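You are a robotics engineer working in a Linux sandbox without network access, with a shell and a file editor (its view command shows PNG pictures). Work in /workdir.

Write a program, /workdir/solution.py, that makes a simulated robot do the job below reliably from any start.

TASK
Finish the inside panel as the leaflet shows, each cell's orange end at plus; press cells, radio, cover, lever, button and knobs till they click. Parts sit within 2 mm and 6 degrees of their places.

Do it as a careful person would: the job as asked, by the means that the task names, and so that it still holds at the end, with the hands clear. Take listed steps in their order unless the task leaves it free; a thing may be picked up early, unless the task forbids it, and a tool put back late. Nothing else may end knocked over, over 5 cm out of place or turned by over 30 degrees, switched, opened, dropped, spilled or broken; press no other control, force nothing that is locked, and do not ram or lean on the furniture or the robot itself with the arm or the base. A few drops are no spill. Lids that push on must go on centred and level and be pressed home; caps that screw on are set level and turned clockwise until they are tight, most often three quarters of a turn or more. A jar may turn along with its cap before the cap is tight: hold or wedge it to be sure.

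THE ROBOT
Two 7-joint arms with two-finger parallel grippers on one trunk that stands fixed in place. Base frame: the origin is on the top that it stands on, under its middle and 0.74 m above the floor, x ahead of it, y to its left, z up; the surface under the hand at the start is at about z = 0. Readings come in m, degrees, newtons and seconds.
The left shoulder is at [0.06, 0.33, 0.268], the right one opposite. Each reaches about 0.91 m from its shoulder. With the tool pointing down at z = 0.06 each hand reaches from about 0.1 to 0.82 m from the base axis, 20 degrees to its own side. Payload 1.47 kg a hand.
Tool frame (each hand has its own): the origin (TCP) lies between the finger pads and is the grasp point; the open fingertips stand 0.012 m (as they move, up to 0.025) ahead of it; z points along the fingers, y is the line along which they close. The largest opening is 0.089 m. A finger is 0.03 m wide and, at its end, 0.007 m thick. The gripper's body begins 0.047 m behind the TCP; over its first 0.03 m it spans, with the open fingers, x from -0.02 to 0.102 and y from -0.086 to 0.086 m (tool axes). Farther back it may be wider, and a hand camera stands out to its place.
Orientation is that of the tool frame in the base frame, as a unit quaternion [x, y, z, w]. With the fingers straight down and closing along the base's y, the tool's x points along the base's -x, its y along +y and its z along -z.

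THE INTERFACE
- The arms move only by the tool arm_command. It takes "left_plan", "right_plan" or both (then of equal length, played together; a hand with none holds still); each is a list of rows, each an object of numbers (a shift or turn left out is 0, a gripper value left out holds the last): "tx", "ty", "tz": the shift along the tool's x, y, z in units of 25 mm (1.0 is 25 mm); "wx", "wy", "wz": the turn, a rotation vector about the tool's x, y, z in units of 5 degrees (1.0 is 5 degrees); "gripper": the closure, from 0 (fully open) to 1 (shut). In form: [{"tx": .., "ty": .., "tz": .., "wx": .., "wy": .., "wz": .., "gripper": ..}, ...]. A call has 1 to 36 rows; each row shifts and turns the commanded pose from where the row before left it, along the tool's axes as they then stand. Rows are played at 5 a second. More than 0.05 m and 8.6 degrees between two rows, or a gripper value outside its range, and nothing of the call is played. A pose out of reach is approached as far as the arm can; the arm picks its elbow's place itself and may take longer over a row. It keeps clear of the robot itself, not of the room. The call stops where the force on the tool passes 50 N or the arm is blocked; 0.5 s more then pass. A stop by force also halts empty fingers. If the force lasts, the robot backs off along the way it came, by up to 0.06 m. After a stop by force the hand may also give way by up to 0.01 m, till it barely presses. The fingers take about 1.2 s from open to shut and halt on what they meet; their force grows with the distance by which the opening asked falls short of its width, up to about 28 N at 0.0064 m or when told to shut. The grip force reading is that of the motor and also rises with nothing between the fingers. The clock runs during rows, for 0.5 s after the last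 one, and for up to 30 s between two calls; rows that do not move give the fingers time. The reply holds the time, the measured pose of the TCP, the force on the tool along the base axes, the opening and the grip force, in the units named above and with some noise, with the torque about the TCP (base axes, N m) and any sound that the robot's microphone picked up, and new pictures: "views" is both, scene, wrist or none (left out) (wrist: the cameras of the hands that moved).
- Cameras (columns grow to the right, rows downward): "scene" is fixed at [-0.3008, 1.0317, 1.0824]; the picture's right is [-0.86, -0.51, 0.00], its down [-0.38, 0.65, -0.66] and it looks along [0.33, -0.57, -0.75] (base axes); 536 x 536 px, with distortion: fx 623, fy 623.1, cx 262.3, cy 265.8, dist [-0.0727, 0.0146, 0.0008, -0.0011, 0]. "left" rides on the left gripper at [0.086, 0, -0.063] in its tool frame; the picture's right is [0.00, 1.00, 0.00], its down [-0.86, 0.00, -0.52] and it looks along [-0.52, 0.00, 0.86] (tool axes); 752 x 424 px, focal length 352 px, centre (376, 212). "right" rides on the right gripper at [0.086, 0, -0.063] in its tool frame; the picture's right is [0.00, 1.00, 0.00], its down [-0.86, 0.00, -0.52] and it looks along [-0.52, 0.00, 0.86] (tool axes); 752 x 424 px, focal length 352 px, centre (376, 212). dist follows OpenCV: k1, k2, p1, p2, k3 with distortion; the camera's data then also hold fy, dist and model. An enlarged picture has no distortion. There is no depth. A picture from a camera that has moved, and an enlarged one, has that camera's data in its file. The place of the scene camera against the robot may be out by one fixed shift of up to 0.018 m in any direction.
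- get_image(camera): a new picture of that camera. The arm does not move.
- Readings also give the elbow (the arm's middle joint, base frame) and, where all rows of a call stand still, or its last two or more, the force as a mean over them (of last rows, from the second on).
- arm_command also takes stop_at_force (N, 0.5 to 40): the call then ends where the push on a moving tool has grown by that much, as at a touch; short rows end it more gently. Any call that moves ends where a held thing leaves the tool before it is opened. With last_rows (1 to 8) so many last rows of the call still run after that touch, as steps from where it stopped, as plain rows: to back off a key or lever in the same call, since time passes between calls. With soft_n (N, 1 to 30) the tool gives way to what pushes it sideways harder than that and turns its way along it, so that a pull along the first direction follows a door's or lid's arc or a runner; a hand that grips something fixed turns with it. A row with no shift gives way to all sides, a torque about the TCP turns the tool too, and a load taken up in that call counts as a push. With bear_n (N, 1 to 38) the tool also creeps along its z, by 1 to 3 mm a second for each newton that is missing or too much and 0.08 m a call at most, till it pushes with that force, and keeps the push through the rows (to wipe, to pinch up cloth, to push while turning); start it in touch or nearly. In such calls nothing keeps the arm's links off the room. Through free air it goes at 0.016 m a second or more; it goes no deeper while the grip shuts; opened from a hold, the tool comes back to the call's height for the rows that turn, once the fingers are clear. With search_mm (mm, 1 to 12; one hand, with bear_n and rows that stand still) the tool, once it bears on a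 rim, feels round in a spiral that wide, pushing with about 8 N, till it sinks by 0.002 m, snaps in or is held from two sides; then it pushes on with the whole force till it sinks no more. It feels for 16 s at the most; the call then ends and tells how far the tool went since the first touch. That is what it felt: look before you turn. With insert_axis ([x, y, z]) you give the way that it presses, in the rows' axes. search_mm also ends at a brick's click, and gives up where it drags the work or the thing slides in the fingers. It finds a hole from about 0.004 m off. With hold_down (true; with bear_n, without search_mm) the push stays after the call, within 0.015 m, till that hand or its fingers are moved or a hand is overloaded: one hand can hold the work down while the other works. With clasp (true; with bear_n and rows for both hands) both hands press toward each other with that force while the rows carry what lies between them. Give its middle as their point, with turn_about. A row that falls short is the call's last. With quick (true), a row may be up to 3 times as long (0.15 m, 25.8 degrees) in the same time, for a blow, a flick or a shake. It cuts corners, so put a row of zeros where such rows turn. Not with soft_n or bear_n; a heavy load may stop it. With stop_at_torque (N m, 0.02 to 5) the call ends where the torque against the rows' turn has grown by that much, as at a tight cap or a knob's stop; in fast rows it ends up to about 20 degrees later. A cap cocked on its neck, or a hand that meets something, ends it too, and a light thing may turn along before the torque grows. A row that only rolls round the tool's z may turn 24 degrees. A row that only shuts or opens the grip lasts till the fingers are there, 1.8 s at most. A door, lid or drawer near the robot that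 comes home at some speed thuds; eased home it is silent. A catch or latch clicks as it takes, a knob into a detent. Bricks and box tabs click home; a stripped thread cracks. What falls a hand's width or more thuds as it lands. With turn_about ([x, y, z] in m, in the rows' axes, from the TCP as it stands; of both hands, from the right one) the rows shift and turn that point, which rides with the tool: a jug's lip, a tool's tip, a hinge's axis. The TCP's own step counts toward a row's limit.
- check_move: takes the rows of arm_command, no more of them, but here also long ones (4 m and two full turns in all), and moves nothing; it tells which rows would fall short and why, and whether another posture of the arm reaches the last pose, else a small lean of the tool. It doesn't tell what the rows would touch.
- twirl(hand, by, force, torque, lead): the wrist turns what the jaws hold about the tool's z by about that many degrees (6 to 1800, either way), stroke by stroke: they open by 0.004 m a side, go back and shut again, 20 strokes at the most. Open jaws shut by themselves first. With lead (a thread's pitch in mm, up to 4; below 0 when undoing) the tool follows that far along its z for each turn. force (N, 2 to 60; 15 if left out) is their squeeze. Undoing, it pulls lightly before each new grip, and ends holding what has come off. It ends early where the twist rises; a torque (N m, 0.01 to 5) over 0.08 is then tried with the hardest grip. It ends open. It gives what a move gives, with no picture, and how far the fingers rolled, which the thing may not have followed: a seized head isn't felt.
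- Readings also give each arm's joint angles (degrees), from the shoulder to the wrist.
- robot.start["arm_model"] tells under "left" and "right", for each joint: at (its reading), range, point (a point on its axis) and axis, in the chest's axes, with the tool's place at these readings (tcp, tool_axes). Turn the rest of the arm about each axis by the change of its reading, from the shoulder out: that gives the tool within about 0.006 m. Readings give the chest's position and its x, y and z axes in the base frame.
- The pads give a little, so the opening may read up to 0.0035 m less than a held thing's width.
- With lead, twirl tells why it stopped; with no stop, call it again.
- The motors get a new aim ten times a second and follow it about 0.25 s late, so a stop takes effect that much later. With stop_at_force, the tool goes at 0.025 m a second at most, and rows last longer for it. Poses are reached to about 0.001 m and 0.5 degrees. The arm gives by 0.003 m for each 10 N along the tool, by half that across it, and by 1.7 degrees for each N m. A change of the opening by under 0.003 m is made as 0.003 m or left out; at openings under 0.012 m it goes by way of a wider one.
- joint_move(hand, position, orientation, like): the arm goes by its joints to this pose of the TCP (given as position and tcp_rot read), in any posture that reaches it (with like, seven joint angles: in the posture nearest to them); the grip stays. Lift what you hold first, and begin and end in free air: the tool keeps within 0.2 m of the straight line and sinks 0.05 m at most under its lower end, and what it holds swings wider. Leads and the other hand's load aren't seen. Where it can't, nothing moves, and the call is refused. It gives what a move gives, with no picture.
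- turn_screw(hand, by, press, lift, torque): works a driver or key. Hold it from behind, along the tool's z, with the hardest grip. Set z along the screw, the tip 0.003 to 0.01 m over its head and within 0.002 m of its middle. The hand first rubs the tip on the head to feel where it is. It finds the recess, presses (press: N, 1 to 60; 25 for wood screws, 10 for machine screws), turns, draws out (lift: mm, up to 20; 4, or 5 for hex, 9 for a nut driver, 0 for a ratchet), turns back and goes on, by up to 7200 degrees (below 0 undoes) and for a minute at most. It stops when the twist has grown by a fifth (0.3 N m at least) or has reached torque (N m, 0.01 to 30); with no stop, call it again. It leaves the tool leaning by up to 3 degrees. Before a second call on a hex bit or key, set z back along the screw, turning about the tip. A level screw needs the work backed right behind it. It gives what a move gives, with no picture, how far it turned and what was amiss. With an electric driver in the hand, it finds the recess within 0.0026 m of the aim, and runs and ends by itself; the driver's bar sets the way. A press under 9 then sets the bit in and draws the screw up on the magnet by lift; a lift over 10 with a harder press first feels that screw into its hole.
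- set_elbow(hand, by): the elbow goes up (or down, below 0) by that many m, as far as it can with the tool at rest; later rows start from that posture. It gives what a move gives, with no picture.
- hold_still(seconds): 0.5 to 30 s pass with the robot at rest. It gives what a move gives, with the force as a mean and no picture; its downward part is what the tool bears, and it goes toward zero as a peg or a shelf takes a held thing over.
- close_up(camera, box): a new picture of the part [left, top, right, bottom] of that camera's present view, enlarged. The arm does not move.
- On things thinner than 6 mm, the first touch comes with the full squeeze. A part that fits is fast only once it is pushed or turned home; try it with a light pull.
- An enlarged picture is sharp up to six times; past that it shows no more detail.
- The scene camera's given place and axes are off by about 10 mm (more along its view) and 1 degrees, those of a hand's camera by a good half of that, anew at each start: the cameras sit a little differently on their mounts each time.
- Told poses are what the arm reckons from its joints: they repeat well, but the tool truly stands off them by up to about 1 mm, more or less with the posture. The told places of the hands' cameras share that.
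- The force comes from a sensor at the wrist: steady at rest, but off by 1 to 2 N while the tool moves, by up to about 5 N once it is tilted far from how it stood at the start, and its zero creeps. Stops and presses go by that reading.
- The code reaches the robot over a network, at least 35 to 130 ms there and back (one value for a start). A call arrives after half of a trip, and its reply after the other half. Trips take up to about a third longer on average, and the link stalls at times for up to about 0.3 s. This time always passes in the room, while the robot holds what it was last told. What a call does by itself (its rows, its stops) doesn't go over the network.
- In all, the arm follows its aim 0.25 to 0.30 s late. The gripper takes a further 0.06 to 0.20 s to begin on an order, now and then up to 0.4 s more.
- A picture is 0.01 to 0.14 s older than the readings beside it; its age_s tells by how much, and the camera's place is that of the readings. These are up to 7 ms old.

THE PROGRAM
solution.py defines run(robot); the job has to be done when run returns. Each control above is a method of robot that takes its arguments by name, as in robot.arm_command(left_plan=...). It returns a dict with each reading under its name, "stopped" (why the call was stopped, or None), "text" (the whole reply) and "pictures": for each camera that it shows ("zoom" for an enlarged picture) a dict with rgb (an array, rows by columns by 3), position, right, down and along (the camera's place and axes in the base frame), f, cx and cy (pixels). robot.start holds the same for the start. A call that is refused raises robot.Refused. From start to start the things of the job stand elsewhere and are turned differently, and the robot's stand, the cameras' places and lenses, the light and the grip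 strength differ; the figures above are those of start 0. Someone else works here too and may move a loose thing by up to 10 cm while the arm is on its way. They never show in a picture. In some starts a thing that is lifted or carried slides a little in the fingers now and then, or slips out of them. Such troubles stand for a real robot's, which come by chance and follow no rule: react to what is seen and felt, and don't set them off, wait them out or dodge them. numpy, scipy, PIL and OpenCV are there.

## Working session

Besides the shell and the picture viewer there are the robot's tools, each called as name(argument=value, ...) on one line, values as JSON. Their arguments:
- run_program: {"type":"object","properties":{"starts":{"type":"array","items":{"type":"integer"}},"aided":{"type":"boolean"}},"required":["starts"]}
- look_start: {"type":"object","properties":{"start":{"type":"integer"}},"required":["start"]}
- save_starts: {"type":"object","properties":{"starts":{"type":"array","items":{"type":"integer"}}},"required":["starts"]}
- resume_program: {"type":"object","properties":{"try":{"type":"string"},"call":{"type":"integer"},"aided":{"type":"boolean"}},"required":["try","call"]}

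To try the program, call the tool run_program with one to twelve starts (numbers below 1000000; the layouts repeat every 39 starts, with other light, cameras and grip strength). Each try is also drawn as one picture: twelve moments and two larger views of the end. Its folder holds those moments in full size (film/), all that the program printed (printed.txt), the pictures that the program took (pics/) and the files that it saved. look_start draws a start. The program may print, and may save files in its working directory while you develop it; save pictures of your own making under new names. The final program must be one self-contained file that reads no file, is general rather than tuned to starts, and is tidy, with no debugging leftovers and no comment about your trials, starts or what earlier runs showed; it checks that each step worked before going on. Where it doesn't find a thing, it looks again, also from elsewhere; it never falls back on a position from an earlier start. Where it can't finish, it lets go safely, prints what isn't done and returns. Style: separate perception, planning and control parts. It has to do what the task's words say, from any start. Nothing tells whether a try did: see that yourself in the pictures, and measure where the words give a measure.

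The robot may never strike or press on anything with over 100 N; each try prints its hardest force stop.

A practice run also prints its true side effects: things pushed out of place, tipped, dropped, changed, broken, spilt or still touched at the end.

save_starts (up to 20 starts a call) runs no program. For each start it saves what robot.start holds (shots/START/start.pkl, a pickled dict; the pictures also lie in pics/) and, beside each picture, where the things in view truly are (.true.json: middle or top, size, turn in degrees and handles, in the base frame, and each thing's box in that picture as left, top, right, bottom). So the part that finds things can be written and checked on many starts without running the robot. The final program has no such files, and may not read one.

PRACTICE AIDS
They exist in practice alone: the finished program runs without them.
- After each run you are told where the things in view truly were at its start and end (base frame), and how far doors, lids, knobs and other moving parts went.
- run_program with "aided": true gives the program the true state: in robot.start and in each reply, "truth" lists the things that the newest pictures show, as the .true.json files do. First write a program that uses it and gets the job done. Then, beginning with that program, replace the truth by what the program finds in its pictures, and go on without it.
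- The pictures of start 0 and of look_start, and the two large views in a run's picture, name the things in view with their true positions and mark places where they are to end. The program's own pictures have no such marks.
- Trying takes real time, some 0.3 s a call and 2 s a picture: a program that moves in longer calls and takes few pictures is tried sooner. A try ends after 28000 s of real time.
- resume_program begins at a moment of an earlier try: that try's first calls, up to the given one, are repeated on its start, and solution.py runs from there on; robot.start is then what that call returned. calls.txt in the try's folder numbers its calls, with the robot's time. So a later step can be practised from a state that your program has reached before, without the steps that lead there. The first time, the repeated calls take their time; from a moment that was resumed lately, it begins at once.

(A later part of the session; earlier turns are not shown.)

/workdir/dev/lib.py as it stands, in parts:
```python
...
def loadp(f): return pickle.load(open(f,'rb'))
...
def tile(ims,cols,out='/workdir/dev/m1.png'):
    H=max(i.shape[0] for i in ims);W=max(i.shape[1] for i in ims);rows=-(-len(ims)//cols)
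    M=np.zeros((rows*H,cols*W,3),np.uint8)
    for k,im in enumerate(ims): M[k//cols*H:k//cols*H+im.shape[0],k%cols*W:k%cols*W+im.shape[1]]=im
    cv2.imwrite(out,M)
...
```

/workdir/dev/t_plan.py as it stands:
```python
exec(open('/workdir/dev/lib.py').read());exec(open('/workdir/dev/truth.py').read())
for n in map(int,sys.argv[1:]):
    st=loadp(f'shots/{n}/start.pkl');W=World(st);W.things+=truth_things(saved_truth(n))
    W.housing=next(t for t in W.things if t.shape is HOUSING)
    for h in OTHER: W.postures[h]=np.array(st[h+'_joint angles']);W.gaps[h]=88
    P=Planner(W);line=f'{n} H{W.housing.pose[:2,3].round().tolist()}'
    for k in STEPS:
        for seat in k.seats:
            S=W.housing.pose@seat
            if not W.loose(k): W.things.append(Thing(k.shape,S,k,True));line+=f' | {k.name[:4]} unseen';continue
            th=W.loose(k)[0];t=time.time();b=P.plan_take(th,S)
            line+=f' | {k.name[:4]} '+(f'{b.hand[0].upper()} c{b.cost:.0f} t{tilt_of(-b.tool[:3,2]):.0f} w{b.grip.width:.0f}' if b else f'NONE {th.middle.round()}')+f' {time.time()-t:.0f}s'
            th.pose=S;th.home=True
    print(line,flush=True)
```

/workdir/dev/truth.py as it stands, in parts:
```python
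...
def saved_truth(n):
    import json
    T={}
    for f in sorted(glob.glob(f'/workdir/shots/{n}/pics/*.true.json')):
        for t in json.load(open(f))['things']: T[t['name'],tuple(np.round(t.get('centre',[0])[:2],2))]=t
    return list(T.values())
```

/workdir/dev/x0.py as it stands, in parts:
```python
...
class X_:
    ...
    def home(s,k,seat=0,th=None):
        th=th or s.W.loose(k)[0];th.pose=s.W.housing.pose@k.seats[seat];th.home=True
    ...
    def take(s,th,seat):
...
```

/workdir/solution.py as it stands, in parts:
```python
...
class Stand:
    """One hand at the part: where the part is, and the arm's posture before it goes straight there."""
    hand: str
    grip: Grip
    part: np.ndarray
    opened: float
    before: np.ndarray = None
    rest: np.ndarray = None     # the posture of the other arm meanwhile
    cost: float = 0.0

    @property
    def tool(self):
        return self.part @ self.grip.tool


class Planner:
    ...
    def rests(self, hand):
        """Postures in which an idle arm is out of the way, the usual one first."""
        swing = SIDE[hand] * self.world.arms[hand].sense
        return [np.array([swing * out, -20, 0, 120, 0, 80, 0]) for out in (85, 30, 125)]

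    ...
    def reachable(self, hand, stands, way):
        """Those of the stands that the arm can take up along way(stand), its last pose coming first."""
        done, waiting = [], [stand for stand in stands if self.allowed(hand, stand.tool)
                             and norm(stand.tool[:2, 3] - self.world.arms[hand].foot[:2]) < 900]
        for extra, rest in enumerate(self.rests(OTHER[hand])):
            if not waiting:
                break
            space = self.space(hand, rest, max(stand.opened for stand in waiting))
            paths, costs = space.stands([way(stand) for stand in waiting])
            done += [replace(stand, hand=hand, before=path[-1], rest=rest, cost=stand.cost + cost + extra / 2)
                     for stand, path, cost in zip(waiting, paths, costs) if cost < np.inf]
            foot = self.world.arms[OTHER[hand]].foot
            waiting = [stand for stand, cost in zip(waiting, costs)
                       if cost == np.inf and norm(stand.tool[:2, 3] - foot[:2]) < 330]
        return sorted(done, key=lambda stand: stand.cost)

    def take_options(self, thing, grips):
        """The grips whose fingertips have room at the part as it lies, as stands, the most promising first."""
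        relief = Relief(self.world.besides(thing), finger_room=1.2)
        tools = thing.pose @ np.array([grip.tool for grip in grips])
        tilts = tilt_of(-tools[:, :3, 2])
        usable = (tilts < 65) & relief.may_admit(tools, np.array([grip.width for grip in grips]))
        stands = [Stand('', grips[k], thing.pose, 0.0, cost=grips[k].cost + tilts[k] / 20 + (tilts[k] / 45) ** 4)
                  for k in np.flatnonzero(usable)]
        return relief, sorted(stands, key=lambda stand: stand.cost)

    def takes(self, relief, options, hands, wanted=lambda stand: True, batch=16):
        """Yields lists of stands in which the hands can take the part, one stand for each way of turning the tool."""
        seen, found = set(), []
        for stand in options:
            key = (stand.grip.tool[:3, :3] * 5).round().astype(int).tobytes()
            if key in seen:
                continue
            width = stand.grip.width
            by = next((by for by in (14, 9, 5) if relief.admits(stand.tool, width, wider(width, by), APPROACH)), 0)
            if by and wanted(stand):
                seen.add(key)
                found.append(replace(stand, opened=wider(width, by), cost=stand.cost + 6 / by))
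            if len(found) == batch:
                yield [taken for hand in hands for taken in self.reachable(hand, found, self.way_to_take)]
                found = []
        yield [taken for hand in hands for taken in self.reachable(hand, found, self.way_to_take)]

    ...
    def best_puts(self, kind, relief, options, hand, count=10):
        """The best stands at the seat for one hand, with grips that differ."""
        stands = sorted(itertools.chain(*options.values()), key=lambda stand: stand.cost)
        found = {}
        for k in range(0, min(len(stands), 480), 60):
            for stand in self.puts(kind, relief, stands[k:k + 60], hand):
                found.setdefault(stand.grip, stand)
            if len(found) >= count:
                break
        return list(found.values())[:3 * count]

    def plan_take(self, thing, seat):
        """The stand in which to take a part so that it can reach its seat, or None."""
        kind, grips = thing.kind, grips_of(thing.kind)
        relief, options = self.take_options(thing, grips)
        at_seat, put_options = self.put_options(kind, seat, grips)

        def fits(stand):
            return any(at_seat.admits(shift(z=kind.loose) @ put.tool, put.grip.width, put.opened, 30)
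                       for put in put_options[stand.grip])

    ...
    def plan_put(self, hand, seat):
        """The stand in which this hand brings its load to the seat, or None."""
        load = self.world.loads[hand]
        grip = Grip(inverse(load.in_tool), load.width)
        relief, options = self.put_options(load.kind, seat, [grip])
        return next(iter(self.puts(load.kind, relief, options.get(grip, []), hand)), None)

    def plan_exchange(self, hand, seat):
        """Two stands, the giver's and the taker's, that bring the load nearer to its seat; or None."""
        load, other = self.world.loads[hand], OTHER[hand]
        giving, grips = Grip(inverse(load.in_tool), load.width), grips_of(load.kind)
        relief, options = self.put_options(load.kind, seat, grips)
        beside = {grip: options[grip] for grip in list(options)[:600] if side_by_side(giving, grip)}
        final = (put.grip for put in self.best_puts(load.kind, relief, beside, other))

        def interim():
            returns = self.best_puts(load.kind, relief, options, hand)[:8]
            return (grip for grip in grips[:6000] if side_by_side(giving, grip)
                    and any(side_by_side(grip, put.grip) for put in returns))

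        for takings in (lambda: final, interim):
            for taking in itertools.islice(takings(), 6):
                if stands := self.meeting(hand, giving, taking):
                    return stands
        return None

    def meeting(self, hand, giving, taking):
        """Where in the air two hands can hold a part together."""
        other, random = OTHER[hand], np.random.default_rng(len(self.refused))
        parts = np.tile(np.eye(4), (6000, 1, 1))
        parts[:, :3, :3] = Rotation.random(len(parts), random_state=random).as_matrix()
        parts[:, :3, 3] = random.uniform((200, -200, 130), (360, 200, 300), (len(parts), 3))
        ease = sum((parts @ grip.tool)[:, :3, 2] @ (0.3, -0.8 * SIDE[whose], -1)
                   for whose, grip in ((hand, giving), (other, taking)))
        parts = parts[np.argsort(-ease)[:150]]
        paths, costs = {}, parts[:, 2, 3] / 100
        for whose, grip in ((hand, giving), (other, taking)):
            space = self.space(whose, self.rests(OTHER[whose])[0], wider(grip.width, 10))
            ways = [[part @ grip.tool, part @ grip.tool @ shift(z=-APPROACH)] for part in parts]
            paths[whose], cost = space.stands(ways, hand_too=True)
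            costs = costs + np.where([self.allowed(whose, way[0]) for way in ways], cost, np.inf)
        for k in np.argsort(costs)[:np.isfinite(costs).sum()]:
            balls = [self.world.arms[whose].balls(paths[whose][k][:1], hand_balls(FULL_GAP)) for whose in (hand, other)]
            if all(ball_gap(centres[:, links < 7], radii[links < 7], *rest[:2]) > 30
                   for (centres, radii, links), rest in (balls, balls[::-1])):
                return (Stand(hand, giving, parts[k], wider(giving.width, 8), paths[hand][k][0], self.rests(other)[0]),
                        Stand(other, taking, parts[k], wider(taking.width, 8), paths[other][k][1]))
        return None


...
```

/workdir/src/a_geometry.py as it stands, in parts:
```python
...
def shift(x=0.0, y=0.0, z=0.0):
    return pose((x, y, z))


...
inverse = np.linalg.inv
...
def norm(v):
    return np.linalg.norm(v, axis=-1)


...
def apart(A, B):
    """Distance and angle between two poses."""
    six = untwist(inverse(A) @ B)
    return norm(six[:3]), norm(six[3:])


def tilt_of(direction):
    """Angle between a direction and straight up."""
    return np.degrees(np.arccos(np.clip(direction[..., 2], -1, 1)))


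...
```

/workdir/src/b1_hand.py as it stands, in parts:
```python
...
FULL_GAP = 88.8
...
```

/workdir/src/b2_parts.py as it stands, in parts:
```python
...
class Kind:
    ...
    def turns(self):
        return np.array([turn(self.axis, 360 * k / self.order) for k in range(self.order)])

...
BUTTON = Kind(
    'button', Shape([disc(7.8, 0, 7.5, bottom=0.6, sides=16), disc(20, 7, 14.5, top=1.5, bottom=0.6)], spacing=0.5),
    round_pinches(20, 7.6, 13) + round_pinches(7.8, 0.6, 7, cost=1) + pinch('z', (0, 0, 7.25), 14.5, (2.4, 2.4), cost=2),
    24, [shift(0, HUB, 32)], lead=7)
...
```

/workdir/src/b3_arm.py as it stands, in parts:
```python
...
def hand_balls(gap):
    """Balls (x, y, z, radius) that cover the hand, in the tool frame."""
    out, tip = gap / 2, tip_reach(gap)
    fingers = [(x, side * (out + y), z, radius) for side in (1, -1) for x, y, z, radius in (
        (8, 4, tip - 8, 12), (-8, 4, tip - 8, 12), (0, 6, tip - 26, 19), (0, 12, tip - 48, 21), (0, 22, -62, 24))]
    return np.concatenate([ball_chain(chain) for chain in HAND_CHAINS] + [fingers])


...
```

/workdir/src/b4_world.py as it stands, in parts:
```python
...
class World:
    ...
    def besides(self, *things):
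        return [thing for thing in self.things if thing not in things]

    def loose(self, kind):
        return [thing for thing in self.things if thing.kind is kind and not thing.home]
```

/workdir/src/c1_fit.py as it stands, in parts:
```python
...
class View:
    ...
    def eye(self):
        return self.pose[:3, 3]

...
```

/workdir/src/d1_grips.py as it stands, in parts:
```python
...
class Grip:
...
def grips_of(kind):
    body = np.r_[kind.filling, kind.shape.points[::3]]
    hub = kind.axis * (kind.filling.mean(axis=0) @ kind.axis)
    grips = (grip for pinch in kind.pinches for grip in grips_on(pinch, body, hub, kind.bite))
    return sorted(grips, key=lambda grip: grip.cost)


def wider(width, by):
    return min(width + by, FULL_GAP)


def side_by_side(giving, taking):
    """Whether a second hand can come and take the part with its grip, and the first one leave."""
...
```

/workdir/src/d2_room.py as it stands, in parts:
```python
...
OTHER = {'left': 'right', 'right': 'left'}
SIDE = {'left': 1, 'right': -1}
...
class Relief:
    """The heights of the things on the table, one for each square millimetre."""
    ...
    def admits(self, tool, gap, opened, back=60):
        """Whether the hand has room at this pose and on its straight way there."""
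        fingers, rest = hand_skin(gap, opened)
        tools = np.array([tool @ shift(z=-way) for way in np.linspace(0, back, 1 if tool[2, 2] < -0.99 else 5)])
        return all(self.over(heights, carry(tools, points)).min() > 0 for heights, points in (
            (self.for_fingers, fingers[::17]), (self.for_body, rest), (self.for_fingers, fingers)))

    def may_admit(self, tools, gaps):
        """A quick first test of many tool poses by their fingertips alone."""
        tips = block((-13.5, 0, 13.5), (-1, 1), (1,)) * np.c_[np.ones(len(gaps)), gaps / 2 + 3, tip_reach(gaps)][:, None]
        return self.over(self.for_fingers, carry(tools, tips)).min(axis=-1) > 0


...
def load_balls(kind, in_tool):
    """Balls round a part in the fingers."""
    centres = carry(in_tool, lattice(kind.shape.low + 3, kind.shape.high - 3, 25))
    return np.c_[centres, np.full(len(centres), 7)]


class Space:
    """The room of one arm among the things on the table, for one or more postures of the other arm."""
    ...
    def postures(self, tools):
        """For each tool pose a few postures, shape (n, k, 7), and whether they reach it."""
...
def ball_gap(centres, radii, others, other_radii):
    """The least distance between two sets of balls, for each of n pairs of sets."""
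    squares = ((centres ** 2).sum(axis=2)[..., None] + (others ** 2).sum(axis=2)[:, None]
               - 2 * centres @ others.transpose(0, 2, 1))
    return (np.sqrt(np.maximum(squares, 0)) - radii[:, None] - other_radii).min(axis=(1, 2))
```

View /workdir/start0/pics/000_scene.png

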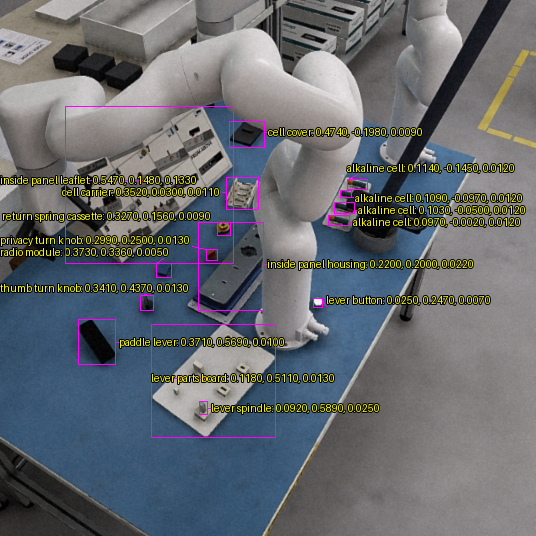

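View /workdir/dev/leaf_all.png

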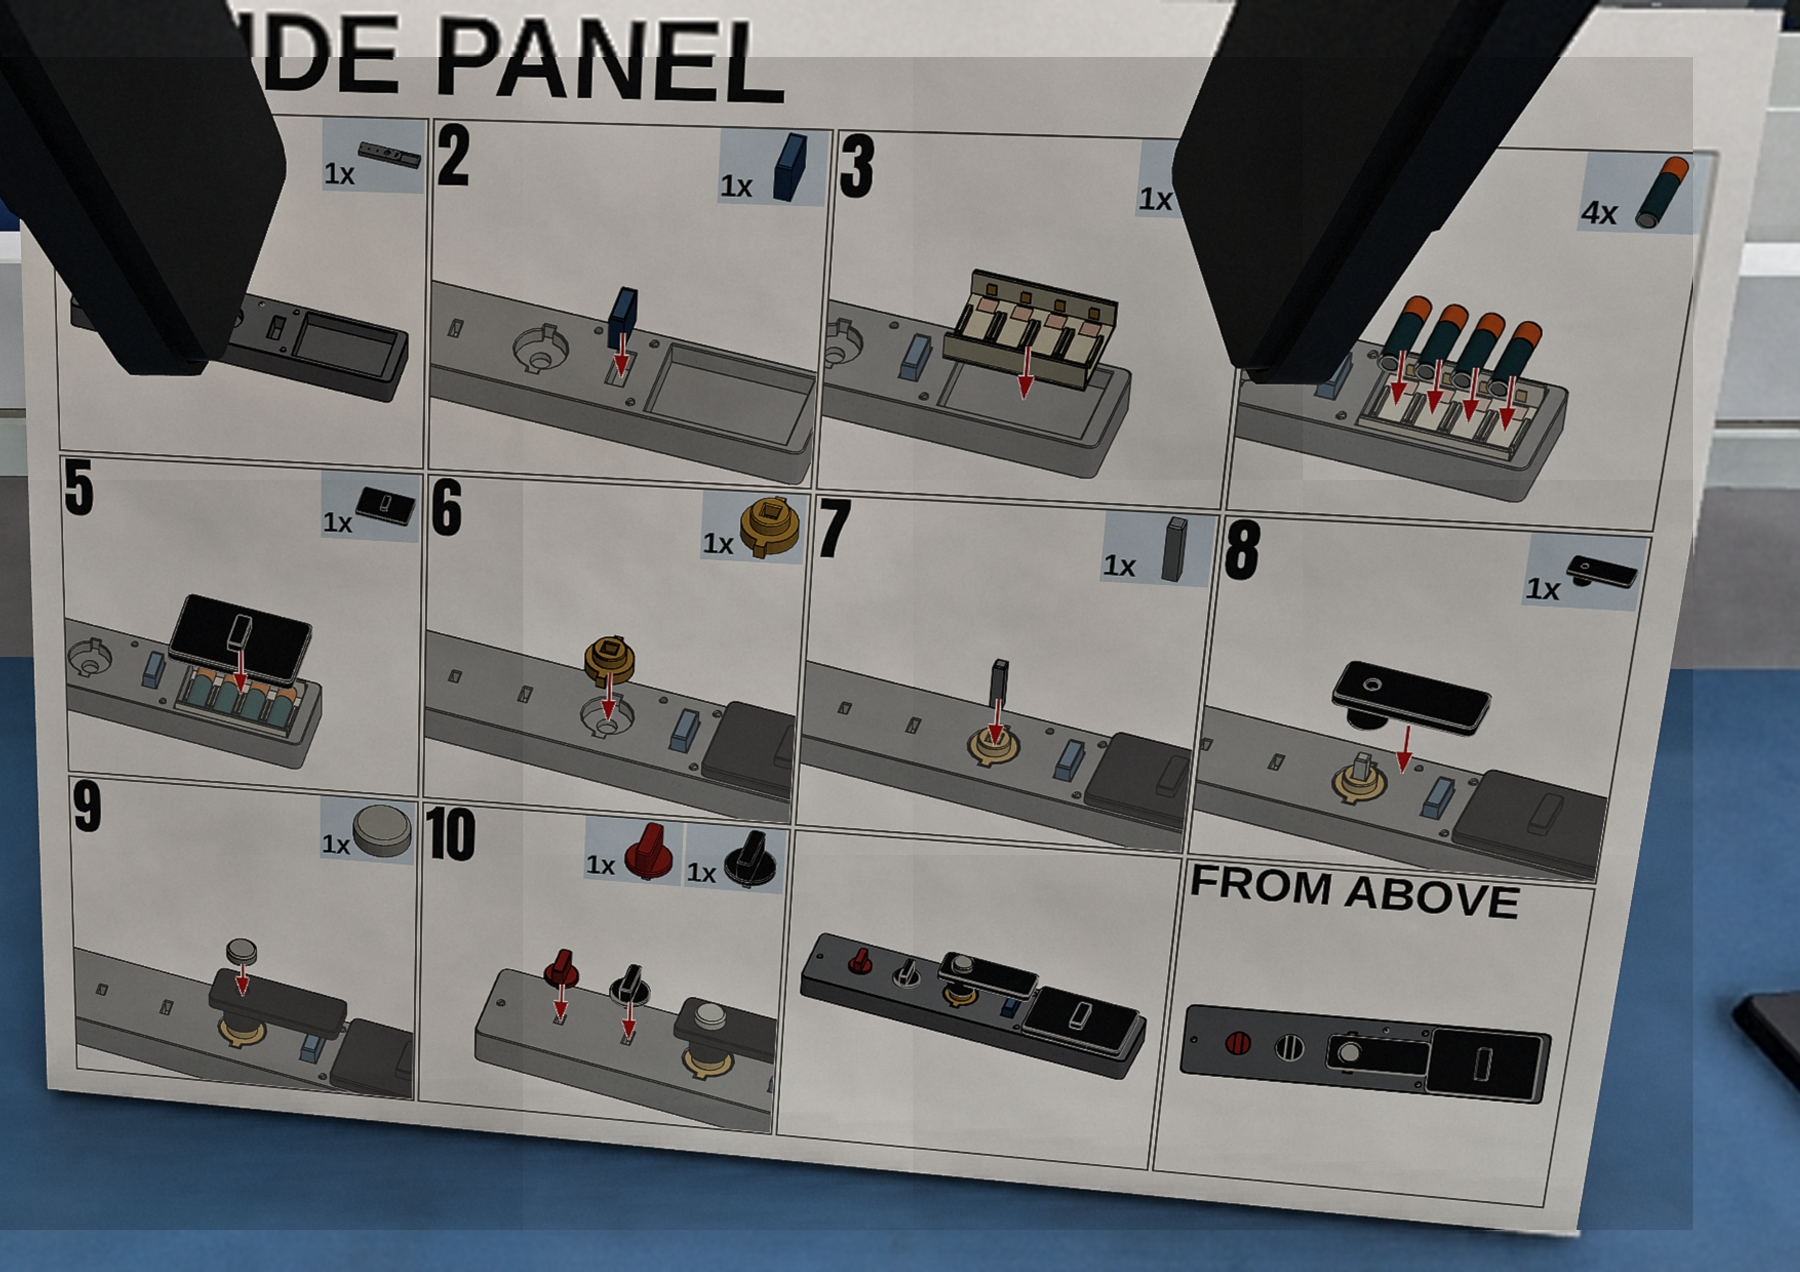

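```bash
cd /workdir; cat > src/d3_moves.py <<'EOF'
# ======================================================================================
# Planning: which hand takes a part, how, and whether it passes it to the other
# ======================================================================================

APPROACH, LIFT, HOVER = 60.0, 55.0, 30.0
EXCHANGE_COST = 7.0


@dataclass(eq=False)
class Stand:
    """One hand at the part: where the part is, and the arm's posture before it goes straight there."""
    hand: str
    grip: Grip
    part: np.ndarray
    opened: float
    before: np.ndarray = None
    rest: np.ndarray = None     # the posture of the other arm meanwhile
    cost: float = 0.0
    short: float = 0.0          # how far above its seat the fingers have to let the part go

    @property
    def tool(self):
        return self.part @ self.grip.tool


class Planner:
    def __init__(self, world):
        self.world = world
        self.refused = []       # (hand, tool pose) that turned out not to work

    def rests(self, hand):
        """Postures in which an idle arm is out of the way, the usual one first."""
        swing = SIDE[hand] * self.world.arms[hand].sense
        return np.array([[swing * out, -8, 0, 108, 0, 64, 0] for out in (85, 35, 125)], float)

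    def on_tool(self, hand, gap=None):
        load = self.world.loads[hand]
        balls = hand_balls(self.world.gaps[hand] if gap is None else gap)
        return np.r_[balls, load_balls(load.kind, load.in_tool)] if load else balls

    def space(self, hand, others=None, gap=None):
        """The room of an arm while the other stands as it does, or in one of the given postures."""
        other = OTHER[hand]
        others = self.world.postures[other][None] if others is None else others
        return Space(self.world.arms[hand], self.on_tool(hand, gap), self.world.things,
                     self.world.arms[other].balls(others, self.on_tool(other)))

    def allowed(self, hand, tool):
        return not any(hand == whose and all(np.less(apart(tool, bad), (12, 10))) for whose, bad in self.refused)

    def reachable(self, hand, stands, way):
        """Those of the stands that the arm can take up along way(stand), its last pose coming first."""
        foot = self.world.arms[hand].foot
        stands = [stand for stand in stands if norm(stand.tool[:2, 3] - foot[:2]) < 900 and self.allowed(hand, stand.tool)]
        if not stands:
            return []
        rests = self.rests(OTHER[hand])
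        space = self.space(hand, rests, max(stand.opened for stand in stands))
        done = [replace(stand, hand=hand, before=path[-1], rest=rests[rest], cost=stand.cost + cost)
                for stand, path, cost, rest in zip(stands, *space.stands([way(stand) for stand in stands])) if cost < np.inf]
        return sorted(done, key=lambda stand: stand.cost)

    def take_options(self, thing, grips):
        """The grips whose fingertips have room at the part as it lies, as stands, the most promising first."""
        relief = Relief(self.world.besides(thing), finger_room=1)
        tools = thing.pose @ np.array([grip.tool for grip in grips])
        tilts = tilt_of(-tools[:, :3, 2])
        usable = (tilts < 65) & relief.may_admit(tools, np.array([grip.width for grip in grips]))
        stands = [Stand('', grips[k], thing.pose, 0.0, cost=grips[k].cost + tilts[k] / 20 + (tilts[k] / 45) ** 4)
                  for k in np.flatnonzero(usable)]
        return relief, sorted(stands, key=lambda stand: stand.cost)

    def takes(self, relief, options, hands, wanted=lambda stand: True, batch=16):
        """Yields lists of stands in which the hands can take the part, one stand for each way of turning the tool."""
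        seen, found = set(), []
        for stand in options:
            key = (stand.grip.tool[:3, :3] * 5).round().astype(int).tobytes()
            if key in seen:
                continue
            width = stand.grip.width
            by = next((by for by in (14, 9, 5) if relief.admits(stand.tool, width, wider(width, by), APPROACH)), 0)
            if by and wanted(stand):
                seen.add(key)
                found.append(replace(stand, opened=wider(width, by), cost=stand.cost + 6 / by))
            if len(found) == batch:
                yield [taken for hand in hands for taken in self.reachable(hand, found, self.way_to_take)]
                found = []
        yield [taken for hand in hands for taken in self.reachable(hand, found, self.way_to_take)]

    @staticmethod
    def way_to_take(stand):
        return [stand.tool, shift(z=LIFT) @ stand.tool, stand.tool @ shift(z=-APPROACH)]

    def put_options(self, kind, seat, grips):
        """For each grip the stands in which the fingertips have room when the part is about to go home."""
        relief = Relief(self.world.things, finger_room=0)
        held, widths = np.array([grip.tool for grip in grips]), np.array([grip.width for grip in grips])
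        options = {}
        for part in seat @ kind.turns[::3 if kind is BUTTON else 1]:
            tools = shift(z=kind.loose[-1]) @ part @ held
            tilts = tilt_of(-tools[:, :3, 2])
            for k in np.flatnonzero((tilts < 47) & relief.may_admit(tools, widths)):
                cost = grips[k].cost + tilts[k] / 7 + (tilts[k] / 33) ** 4
                options.setdefault(grips[k], []).append(Stand('', grips[k], part, wider(widths[k], 4), cost=cost))
        return relief, options

    @staticmethod
    def lowest(kind, relief, stand):
        """The stand with the lowest height at which the hand has room to let the part go, or None."""
        for short in kind.loose:
            if relief.admits(shift(z=short) @ stand.tool, stand.grip.width, stand.opened, 30):
                return replace(stand, short=short, cost=stand.cost + (short - kind.loose[0]) / 2)
        return None

    def puts(self, kind, relief, stands, hand):
        stands = [stand for stand in (self.lowest(kind, relief, stand) for stand in stands) if stand]
        return self.reachable(hand, stands, lambda stand: [shift(z=z) @ stand.tool for z in (stand.short, kind.lead + HOVER)])

    def best_puts(self, kind, relief, options, hand, count=10):
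        """The best stands at the seat for one hand, with grips that differ."""
        stands = sorted(itertools.chain(*options.values()), key=lambda stand: stand.cost)
        found = {}
        for k in range(0, min(len(stands), 480), 60):
            for stand in self.puts(kind, relief, stands[k:k + 60], hand):
                found.setdefault(stand.grip, stand)
            if len(found) >= count:
                break
        return sorted(found.values(), key=lambda stand: stand.cost)[:3 * count]

    def plan_take(self, thing, seat):
        """The stand in which to take a part so that it can reach its seat, or None."""
        kind, grips = thing.kind, grips_of(thing.kind)
        relief, options = self.take_options(thing, grips)
        at_seat, put_options = self.put_options(kind, seat, grips)
        best = None
        direct = sorted((stand for stand in options if stand.grip in put_options),
                        key=lambda stand: stand.cost + min(put.cost for put in put_options[stand.grip]))
        for takes in itertools.islice(self.takes(relief, direct, OTHER, lambda stand: any(
                self.lowest(kind, at_seat, put) for put in put_options[stand.grip])), 8):
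            for hand in OTHER:
                mine = {take.grip: take for take in takes if take.hand == hand}
                for put in self.puts(kind, at_seat, [put for grip in mine for put in put_options[grip]], hand):
                    cost = mine[put.grip].cost + put.cost
                    if not best or cost < best.cost:
                        best = replace(mine[put.grip], cost=cost)
            if best:
                break
        if best and best.cost < 2 * grips[0].cost + EXCHANGE_COST + 4:
            return best
        for hand in OTHER:
            for put in self.best_puts(kind, at_seat, put_options, OTHER[hand])[:12]:
                worth = [stand for stand in options if not best or stand.cost + put.cost + EXCHANGE_COST < best.cost]
                for takes in itertools.islice(self.takes(relief, worth[:1500], [hand],
                                                         lambda stand: side_by_side(stand.grip, put.grip)), 4):
                    cost = takes[0].cost + put.cost + EXCHANGE_COST if takes else np.inf
                    if cost < (best.cost if best else np.inf):
                        best = replace(takes[0], cost=cost)
                    if takes:
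                        break
        return best or next((min(takes, key=lambda stand: stand.cost)
                             for takes in self.takes(relief, options, OTHER) if takes), None)

    def plan_put(self, hand, seat):
        """The stand in which this hand brings its load to the seat, or None."""
        load = self.world.loads[hand]
        grip = Grip(inverse(load.in_tool), load.width)
        relief, options = self.put_options(load.kind, seat, [grip])
        return next(iter(self.puts(load.kind, relief, options.get(grip, []), hand)), None)

    def plan_exchange(self, hand, seat):
        """Two stands, the giver's and the taker's, that bring the load nearer to its seat; or None."""
        load, other = self.world.loads[hand], OTHER[hand]
        giving, grips = Grip(inverse(load.in_tool), load.width), grips_of(load.kind)
        relief, options = self.put_options(load.kind, seat, grips)
        beside = {grip: options[grip] for grip in list(options)[:600] if side_by_side(giving, grip)}
        final = (put.grip for put in self.best_puts(load.kind, relief, beside, other))

        def interim():
            returns = self.best_puts(load.kind, relief, options, hand)[:8]
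            return (grip for grip in grips[:6000] if side_by_side(giving, grip)
                    and any(side_by_side(grip, put.grip) for put in returns))

        for takings in (lambda: final, interim):
            for taking in itertools.islice(takings(), 6):
                if stands := self.meeting(hand, giving, taking):
                    return stands
        return None

    def meeting(self, hand, giving, taking):
        """Where in the air two hands can hold a part together."""
        other, random = OTHER[hand], np.random.default_rng(len(self.refused))
        parts = np.tile(np.eye(4), (6000, 1, 1))
        parts[:, :3, :3] = Rotation.random(len(parts), random_state=random).as_matrix()
        parts[:, :3, 3] = random.uniform((200, -200, 130), (360, 200, 300), (len(parts), 3))
        ease = sum((parts @ grip.tool)[:, :3, 2] @ (0.3, -0.8 * SIDE[whose], -1)
                   for whose, grip in ((hand, giving), (other, taking)))
        parts = parts[np.argsort(-ease)[:150]]
        paths, costs = {}, parts[:, 2, 3] / 100
        for whose, grip in ((hand, giving), (other, taking)):
            space = self.space(whose, self.rests(OTHER[whose])[:1], wider(grip.width, 10))
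            ways = [[part @ grip.tool, part @ grip.tool @ shift(z=-APPROACH)] for part in parts]
            paths[whose], cost, _ = space.stands(ways, hand_too=True)
            costs = costs + np.where([self.allowed(whose, way[0]) for way in ways], cost, np.inf)
        for k in np.argsort(costs)[:np.isfinite(costs).sum()]:
            balls = [self.world.arms[whose].balls(paths[whose][k][:1], hand_balls(FULL_GAP)) for whose in (hand, other)]
            if all(ball_gap(centres[:, links < 7], radii[links < 7], *rest[:2]) > 40
                   for (centres, radii, links), rest in (balls, balls[::-1])):
                return (Stand(hand, giving, parts[k], wider(giving.width, 8), paths[hand][k][0], self.rests(other)[0]),
                        Stand(other, taking, parts[k], wider(taking.width, 8), paths[other][k][1]))
        return None
EOF
export OMP_NUM_THREADS=1
python3 - <<'EOF'
exec(open('/workdir/dev/lib.py').read())
st=loadp('shots/0/start.pkl');W=World(st);P=Planner(W)
for h in OTHER:
    print(W.arms[h].tool(P.rests(h))[:,:3,3], W.arms[h].tool(P.rests(h))[:,:3,2])
EOF
(timeout 550 python3 dev/t_plan.py 0 1 2 3 4 > /tmp/p1.txt 2>&1 &) ; timeout 550 python3 dev/t_plan.py 5 6 7 8 9; sleep 5; cat /tmp/p1.txt
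```

```text
[[ 103.63  831.27  366.  ]
 [ 471.9   618.67  366.  ]
 [-228.77  742.2   366.  ]] [[ 0.02  0.27 -0.96]
 [ 0.23  0.16 -0.96]
 [-0.16  0.23 -0.96]]
[[ 103.54 -831.07  365.96]
 [ 471.83 -618.54  365.96]
 [-228.84 -741.93  365.96]] [[ 0.02 -0.27 -0.96]
 [ 0.23 -0.16 -0.96]
 [-0.16 -0.23 -0.96]]
5 H[270.0, 150.0] | radi L c14 t0 w28 3s | carr L c8 t0 w58 1s | cell L c6 t0 w14 2s | cell L c6 t0 w14 1s | cell L c6 t0 w14 1s | cell L c9 t0 w14 1s | cove L c5 t0 w12 1s | cass R c9 t0 w22 2s | spin L c9 t0 w8 1s | leve R c6 t25 w35 1s | butt L c17 t0 w20 1s | priv R c5 t0 w8 1s | thum R c5 t0 w8 2s
6 H[270.0, -100.0] | radi R c14 t0 w28 3s | carr L c10 t0 w58 1s | cell L c16 t20 w14 2s | cell R c17 t20 w14 3s | cell R c17 t20 w14 5s | cell R c15 t20 w14 2s | cove L c5 t0 w12 1s | cass L c9 t0 w22 1s | spin R c8 t0 w8 1s | leve unseen | butt L c9 t0 w20 3s | priv L c5 t0 w8 1s | thum L c6 t0 w8 1s
7 H[270.0, 250.0] | radi L c14 t0 w28 2s | carr L c10 t0 w58 1s | cell R c6 t0 w14 1s | cell R c6 t0 w14 1s | cell R c6 t0 w14 1s | cell L c6 t0 w14 1s | cove L c6 t0 w12 1s | cass L c11 t0 w22 1s | spin L c10 t0 w8 1s | leve L c8 t20 w35 1s | butt L c21 t15 w20 37s | priv L c9 t15 w8 1s | thum L c9 t15 w8 1s
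8 H[270.0, -150.0] | radi R c9 t30 w25 12s | carr R c10 t0 w58 1s | cell L c9 t15 w14 1s | cell R c10 t0 w14 1s | cell R c11 t10 w14 1s | cell R c9 t10 w14 1s | cove R c12 t15 w12 1s | cass L c9 t0 w22 1s | spin unseen | leve L c5 t20 w35 1s | butt R c16 t15 w20 2s | priv L c5 t0 w8 1s | thum unseen
9 H[270.0, 0.0] | radi L c14 t0 w28 4s | carr L c8 t0 w58 1s | cell L c13 t15 w14 2s | cell L c13 t15 w14 2s | cell R c16 t15 w14 4s | cell R c14 t15 w14 1s | cove R c5 t0 w12 1s | cass L c9 t0 w22 1s | spin unseen | leve R c8 t22 w35 1s | butt L c9 t0 w20 2s | priv L c24 t45 w8 32s | thum L c5 t0 w8 1s
0 H[220.0, 200.0] | radi L c16 t0 w28 5s | carr R c8 t0 w58 1s | cell R c6 t0 w14 1s | cell L c7 t0 w14 1s | cell L c6 t0 w14 1s | cell L c6 t0 w14 1s | cove R c5 t0 w12 1s | cass R c9 t0 w22 1s | spin L c12 t15 w8 1s | leve L c9 t5 w35 1s | butt L c11 t30 w20 35s | priv R c8 t15 w8 2s | thum L c10 t15 w8 1s
1 H[270.0, -50.0] | radi R c14 t0 w28 3s | carr L c8 t0 w58 1s | cell L c6 t0 w14 1s | cell L c8 t0 w14 1s | cell L c11 t15 w14 1s | cell R c10 t10 w14 1s | cove R c15 t15 w66 0s | cass L c9 t0 w22 1s | spin R c11 t15 w8 1s | leve L c7 t20 w35 0s | butt R c9 t0 w20 3s | priv R c5 t0 w8 1s | thum L c5 t0 w8 1s
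2 H[270.0, 250.0] | radi L c14 t0 w28 2s | carr R c8 t0 w58 1s | cell R c12 t5 w14 2s | cell R c12 t5 w14 1s | cell R c12 t5 w14 1s | cell L c13 t15 w14 1s | cove R c5 t0 w12 1s | cass L c11 t0 w22 1s | spin L c10 t0 w8 1s | leve L c8 t20 w35 1s | butt L c11 t0 w20 1s | priv unseen | thum R c7 t0 w8 1s
3 H[270.0, 150.0] | radi L c14 t0 w28 4s | carr R c8 t0 w58 1s | cell L c6 t0 w14 1s | cell L c6 t0 w14 1s | cell L c6 t0 w14 1s | cell L c8 t0 w14 2s | cove R c5 t0 w12 1s | cass L c10 t0 w22 1s | spin L c10 t0 w8 1s | leve L c7 t20 w35 1s | butt R c8 t30 w20 35s | priv L c7 t0 w8 1s | thum L c7 t0 w8 1s
4 H[220.0, -200.0] | radi R c14 t0 w28 4s | carr R c15 t0 w58 1s | cell R c17 t20 w14 2s | cell R c18 t20 w14 2s | cell R c16 t20 w14 3s | cell R c15 t15 w14 3s | cove R c11 t0 w12 1s | cass L c11 t0 w22 1s | spin R c12 t15 w8 1s | leve unseen | butt L c9 t0 w20 3s | priv L c5 t0 w8 1s | thum L c5 t0 w8 1s
```

```bash
cd /workdir; export OMP_NUM_THREADS=1; (python3 dev/t_plan.py $(seq 10 24) > /tmp/p1.txt 2>&1 &) ; timeout 570 python3 dev/t_plan.py $(seq 25 38); cat /tmp/p1.txt
```

```text
25 H[270.0, 150.0] | radi L c14 t0 w28 4s | carr R c14 t15 w58 1s | cell L c12 t5 w14 2s | cell L c12 t5 w14 2s | cell L c13 t5 w14 2s | cell L c14 t20 w14 2s | cove R c5 t0 w12 2s | cass L c10 t0 w22 1s | spin L c9 t0 w8 1s | leve L c8 t20 w35 1s | butt unseen | priv R c5 t0 w8 2s | thum L c13 t36 w8 1s
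26 H[270.0, 50.0] | radi L c14 t0 w28 3s | carr L c8 t0 w58 1s | cell L c13 t5 w14 1s | cell L c13 t5 w14 1s | cell L c14 t15 w14 1s | cell R c16 t20 w14 2s | cove R c5 t0 w12 1s | cass R c9 t0 w22 1s | spin unseen | leve L c6 t24 w35 1s | butt R c19 t15 w20 29s | priv R c5 t0 w8 1s | thum L c5 t0 w8 1s
27 H[220.0, 0.0] | radi R c14 t0 w28 3s | carr L c8 t0 w58 1s | cell L c13 t5 w14 1s | cell L c13 t5 w14 1s | cell L c13 t15 w14 1s | cell R c15 t20 w14 2s | cove R c6 t0 w12 1s | cass R c9 t0 w22 1s | spin L c13 t15 w8 1s | leve L c6 t23 w35 0s | butt R c9 t0 w20 3s | priv R c10 t15 w8 1s | thum R c5 t0 w8 1s
28 H[270.0, -50.0] | radi R c14 t0 w28 3s | carr L c8 t0 w58 1s | cell R c16 t20 w14 3s | cell L c15 t20 w14 2s | cell R c17 t20 w14 3s | cell R c15 t20 w14 2s | cove R c6 t0 w12 1s | cass R c9 t0 w22 1s | spin R c9 t0 w8 1s | leve R c5 t20 w35 1s | butt L c10 t0 w20 2s | priv R c5 t0 w8 1s | thum R c5 t0 w8 1s
29 H[270.0, 150.0] | radi unseen | carr R c8 t0 w58 1s | cell L c12 t5 w14 2s | cell L c12 t5 w14 2s | cell L c12 t5 w14 1s | cell L c13 t5 w14 1s | cove R c5 t0 w12 1s | cass R c9 t0 w22 1s | spin L c10 t0 w8 1s | leve R c6 t20 w35 1s | butt L c10 t0 w20 1s | priv L c9 t15 w8 0s | thum L c8 t0 w8 1s
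30 H[270.0, -150.0] | radi R c14 t0 w28 3s | carr L c8 t0 w58 1s | cell L c9 t15 w14 1s | cell R c11 t0 w14 1s | cell R c12 t10 w14 1s | cell R c10 t10 w14 1s | cove R c7 t0 w12 0s | cass R c10 t0 w22 1s | spin L c8 t0 w8 1s | leve NONE [ 48. 217.  10.] 21s | butt L c9 t0 w20 3s | priv R c18 t15 w8 6s | thum L c7 t0 w8 1s
31 H[220.0, -200.0] | radi R c16 t0 w28 4s | carr R c15 t0 w58 1s | cell R c17 t20 w14 3s | cell R c16 t15 w14 1s | cell R c15 t15 w14 2s | cell R c13 t0 w14 1s | cove R c11 t0 w12 0s | cass L c9 t0 w22 1s | spin R c12 t15 w8 1s | leve L c5 t0 w35 1s | butt L c9 t0 w20 3s | priv L c8 t15 w8 1s | thum R c15 t15 w27 1s
10 H[270.0, 50.0] | radi L c14 t0 w28 4s | carr L c8 t0 w58 1s | cell L c12 t5 w14 2s | cell L c12 t5 w14 1s | cell L c12 t5 w14 1s | cell R c14 t20 w14 1s | cove R c5 t0 w12 1s | cass unseen | spin L c10 t0 w8 1s | leve L c9 t20 w35 1s | butt R c9 t0 w20 3s | priv L c9 t15 w8 1s | thum R c5 t0 w8 2s
11 H[270.0, 150.0] | radi L c14 t0 w28 3s | carr R c8 t0 w58 1s | cell R c6 t0 w14 1s | cell L c6 t0 w14 1s | cell L c6 t0 w14 1s | cell L c6 t0 w14 1s | cove L c5 t0 w12 1s | cass L c10 t0 w22 1s | spin L c9 t0 w8 1s | leve L c10 t20 w35 0s | butt R c21 t0 w8 11s | priv R c5 t0 w8 1s | thum R c5 t0 w8 1s
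12 H[270.0, -50.0] | radi R c14 t0 w28 3s | carr R c9 t0 w58 1s | cell L c13 t15 w14 1s | cell R c16 t15 w14 3s | cell R c16 t15 w14 2s | cell R c15 t20 w14 2s | cove R c6 t0 w12 1s | cass R c9 t0 w22 1s | spin L c9 t0 w8 1s | leve L c5 t20 w35 1s | butt unseen | priv L c5 t0 w8 1s | thum R c11 t15 w8 1s
13 H[270.0, -150.0] | radi R c14 t0 w28 3s | carr R c10 t0 w58 1s | cell R c14 t20 w14 1s | cell R c16 t15 w14 2s | cell R c18 t5 w14 3s | cell R c13 t15 w14 1s | cove R c7 t0 w12 0s | cass L c9 t0 w22 1s | spin R c8 t0 w8 2s | leve L c6 t20 w35 1s | butt L c9 t0 w20 4s | priv L c21 t30 w23 41s | thum R c5 t0 w8 1s
14 H[270.0, 150.0] | radi L c14 t0 w28 2s | carr L c8 t0 w58 1s | cell R c6 t0 w14 1s | cell L c6 t0 w14 1s | cell L c6 t0 w14 1s | cell L c6 t0 w14 1s | cove R c5 t0 w12 1s | cass R c9 t0 w22 1s | spin L c9 t0 w8 1s | leve L c7 t22 w35 0s | butt L c19 t15 w20 22s | priv R c5 t0 w8 1s | thum R c5 t0 w8 1s
15 H[220.0, 200.0] | radi L c15 t0 w28 5s | carr L c9 t0 w58 1s | cell R c12 t5 w14 1s | cell R c12 t5 w14 1s | cell L c13 t15 w14 1s | cell L c12 t5 w14 1s | cove R c5 t0 w12 1s | cass R c9 t0 w22 1s | spin L c12 t15 w8 1s | leve L c9 t5 w35 0s | butt unseen | priv L c10 t15 w8 1s | thum L c11 t15 w8 0sTraceback (most recent call last):
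  File "/workdir/dev/t_plan.py", line 3, in <module>
    st=loadp(f'shots/{n}/start.pkl');W=World(st);W.things+=truth_things(saved_truth(n))
                                                           ~~~~~~~~~~~~^^^^^^^^^^^^^^^^
  File "<string>", line 7, in truth_things
KeyError: 'yaw'
```

```bash
cd /workdir; export OMP_NUM_THREADS=1; python3 - <<'EOF'
exec(open('/workdir/dev/lib.py').read());exec(open('/workdir/dev/truth.py').read())
for n in range(39):
    for t in saved_truth(n):
        if 'centre' in t and 'yaw' not in t: print(n,t)
names={}
for n in range(39):
    for t in saved_truth(n): names[t['name']]=names.get(t['name'],0)+1
print(names)
for t in saved_truth(30): print(t)
EOF
```

```text
17 {'name': 'foam block', 'centre': [0.87, -0.16, 0.13], 'corners': [[0.836, -0.121, 0.131], [0.836, -0.199, 0.13], [0.904, -0.199, 0.131], [0.904, -0.121, 0.131]], 'top_z': 0.15}
32 {'name': 'foam block', 'centre': [0.82, -0.11, 0.13], 'corners': [[0.786, -0.071, 0.131], [0.786, -0.149, 0.13], [0.854, -0.149, 0.131], [0.854, -0.071, 0.131]], 'top_z': 0.15}
{'cell carrier': 39, 'return spring cassette': 36, 'lever spindle': 33, 'radio module': 38, 'alkaline cell': 155, 'cell cover': 39, 'paddle lever': 36, 'lever button': 36, 'thumb turn knob': 38, 'privacy turn knob': 38, 'inside panel leaflet': 39, 'inside panel housing': 39, 'lever parts board': 32, 'cell board': 18, 'foam block': 2, 'parts bin': 1}
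{'name': 'cell carrier', 'centre': [0.376, -0.306, 0.011], 'size': [0.09, 0.058, 0.021], 'yaw': 156.0, 'tilt': 0, 'foot_top_z': [0.0, 0.021], 'box': [346, 271, 385, 302]}
{'name': 'return spring cassette', 'centre': [0.212, 0.193, 0.009], 'size': [0.032, 0.04, 0.018], 'yaw': 63.0, 'tilt': 0, 'foot_top_z': [0.0, 0.018], 'box': [194, 207, 208, 218]}
{'name': 'lever spindle', 'centre': [0.351, 0.257, 0.025], 'size': [0.008, 0.008, 0.04], 'yaw': -91.0, 'tilt': 0, 'foot_top_z': [0.005, 0.045], 'box': [216, 161, 221, 168]}
{'name': 'radio module', 'centre': [0.383, -0.125, 0.005], 'size': [0.01, 0.028, 0.025], 'yaw': 94.0, 'tilt': 90, 'foot_top_z': [0.0, 0.01], 'box': [313, 237, 326, 250]}
{'name': 'alkaline cell', 'centre': [0.27, -0.401, 0.012], 'size': [0.014, 0.05, 0.014], 'yaw': -106.0, 'tilt': 8, 'foot_top_z': [0.004, 0.02], 'box': [358, 331, 375, 344]}
{'name': 'alkaline cell', 'centre': [0.257, -0.447, 0.012], 'size': [0.014, 0.05, 0.014], 'yaw': 74.0, 'tilt': 8, 'foot_top_z': [0.004, 0.02], 'box': [367, 345, 385, 359]}
{'name': 'alkaline cell', 'centre': [0.243, -0.493, 0.012], 'size': [0.014, 0.05, 0.014], 'yaw': 74.0, 'tilt': 8, 'foot_top_z': [0.004, 0.02], 'box': [376, 361, 394, 375]}
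{'name': 'alkaline cell', 'centre': [0.23, -0.539, 0.012], 'size': [0.014, 0.05, 0.014], 'yaw': -106.0, 'tilt': 8, 'foot_top_z': [0.004, 0.02], 'box': [386, 376, 404, 390]}
{'name': 'cell cover', 'centre': [0.415, -0.526, 0.009], 'size': [0.1, 0.066, 0.018], 'yaw': -35.0, 'tilt': 0, 'foot_top_z': [0.0, 0.018], 'box': [412, 315, 452, 345]}
{'name': 'paddle lever', 'centre': [0.048, 0.217, 0.01], 'size': [0.094, 0.035, 0.031], 'yaw': -143.0, 'tilt': 20, 'foot_top_z': [-0.021, 0.04], 'box': [147, 228, 161, 262]}
{'name': 'lever button', 'centre': [0.365, 0.012, 0.007], 'size': [0.02, 0.02, 0.014], 'yaw': 116.0, 'tilt': 0, 'foot_top_z': [0.0, 0.015], 'box': [277, 213, 284, 220]}
{'name': 'thumb turn knob', 'centre': [0.106, -0.136, 0.013], 'size': [0.027, 0.027, 0.026], 'yaw': -178.0, 'tilt': 0, 'foot_top_z': [0.0, 0.026], 'box': [252, 309, 261, 319]}
{'name': 'privacy turn knob', 'centre': [0.184, -0.123, 0.012], 'size': [0.023, 0.023, 0.026], 'yaw': -90.0, 'tilt': 90, 'foot_top_z': [0.0, 0.023], 'box': [268, 288, 276, 295]}
{'name': 'inside panel leaflet', 'centre': [0.582, -0.168, 0.133], 'size': [0.42, 0.193, 0.265], 'yaw': -89.0, 'tilt': 0, 'foot_top_z': [0.0, 0.265], 'box': [300, 116, 485, 276]}
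{'name': 'inside panel housing', 'centre': [0.27, -0.15, 0.022], 'size': [0.335, 0.07, 0.027], 'yaw': -90.0, 'tilt': 0, 'foot_top_z': [0.008, 0.035], 'box': [250, 227, 353, 323]}
{'name': 'lever parts board', 'centre': [0.385, 0.181, 0.013], 'size': [0.22, 0.14, 0.027], 'yaw': -91.0, 'tilt': 0, 'foot_top_z': [0.0, 0.027], 'box': [204, 139, 286, 215]}
```

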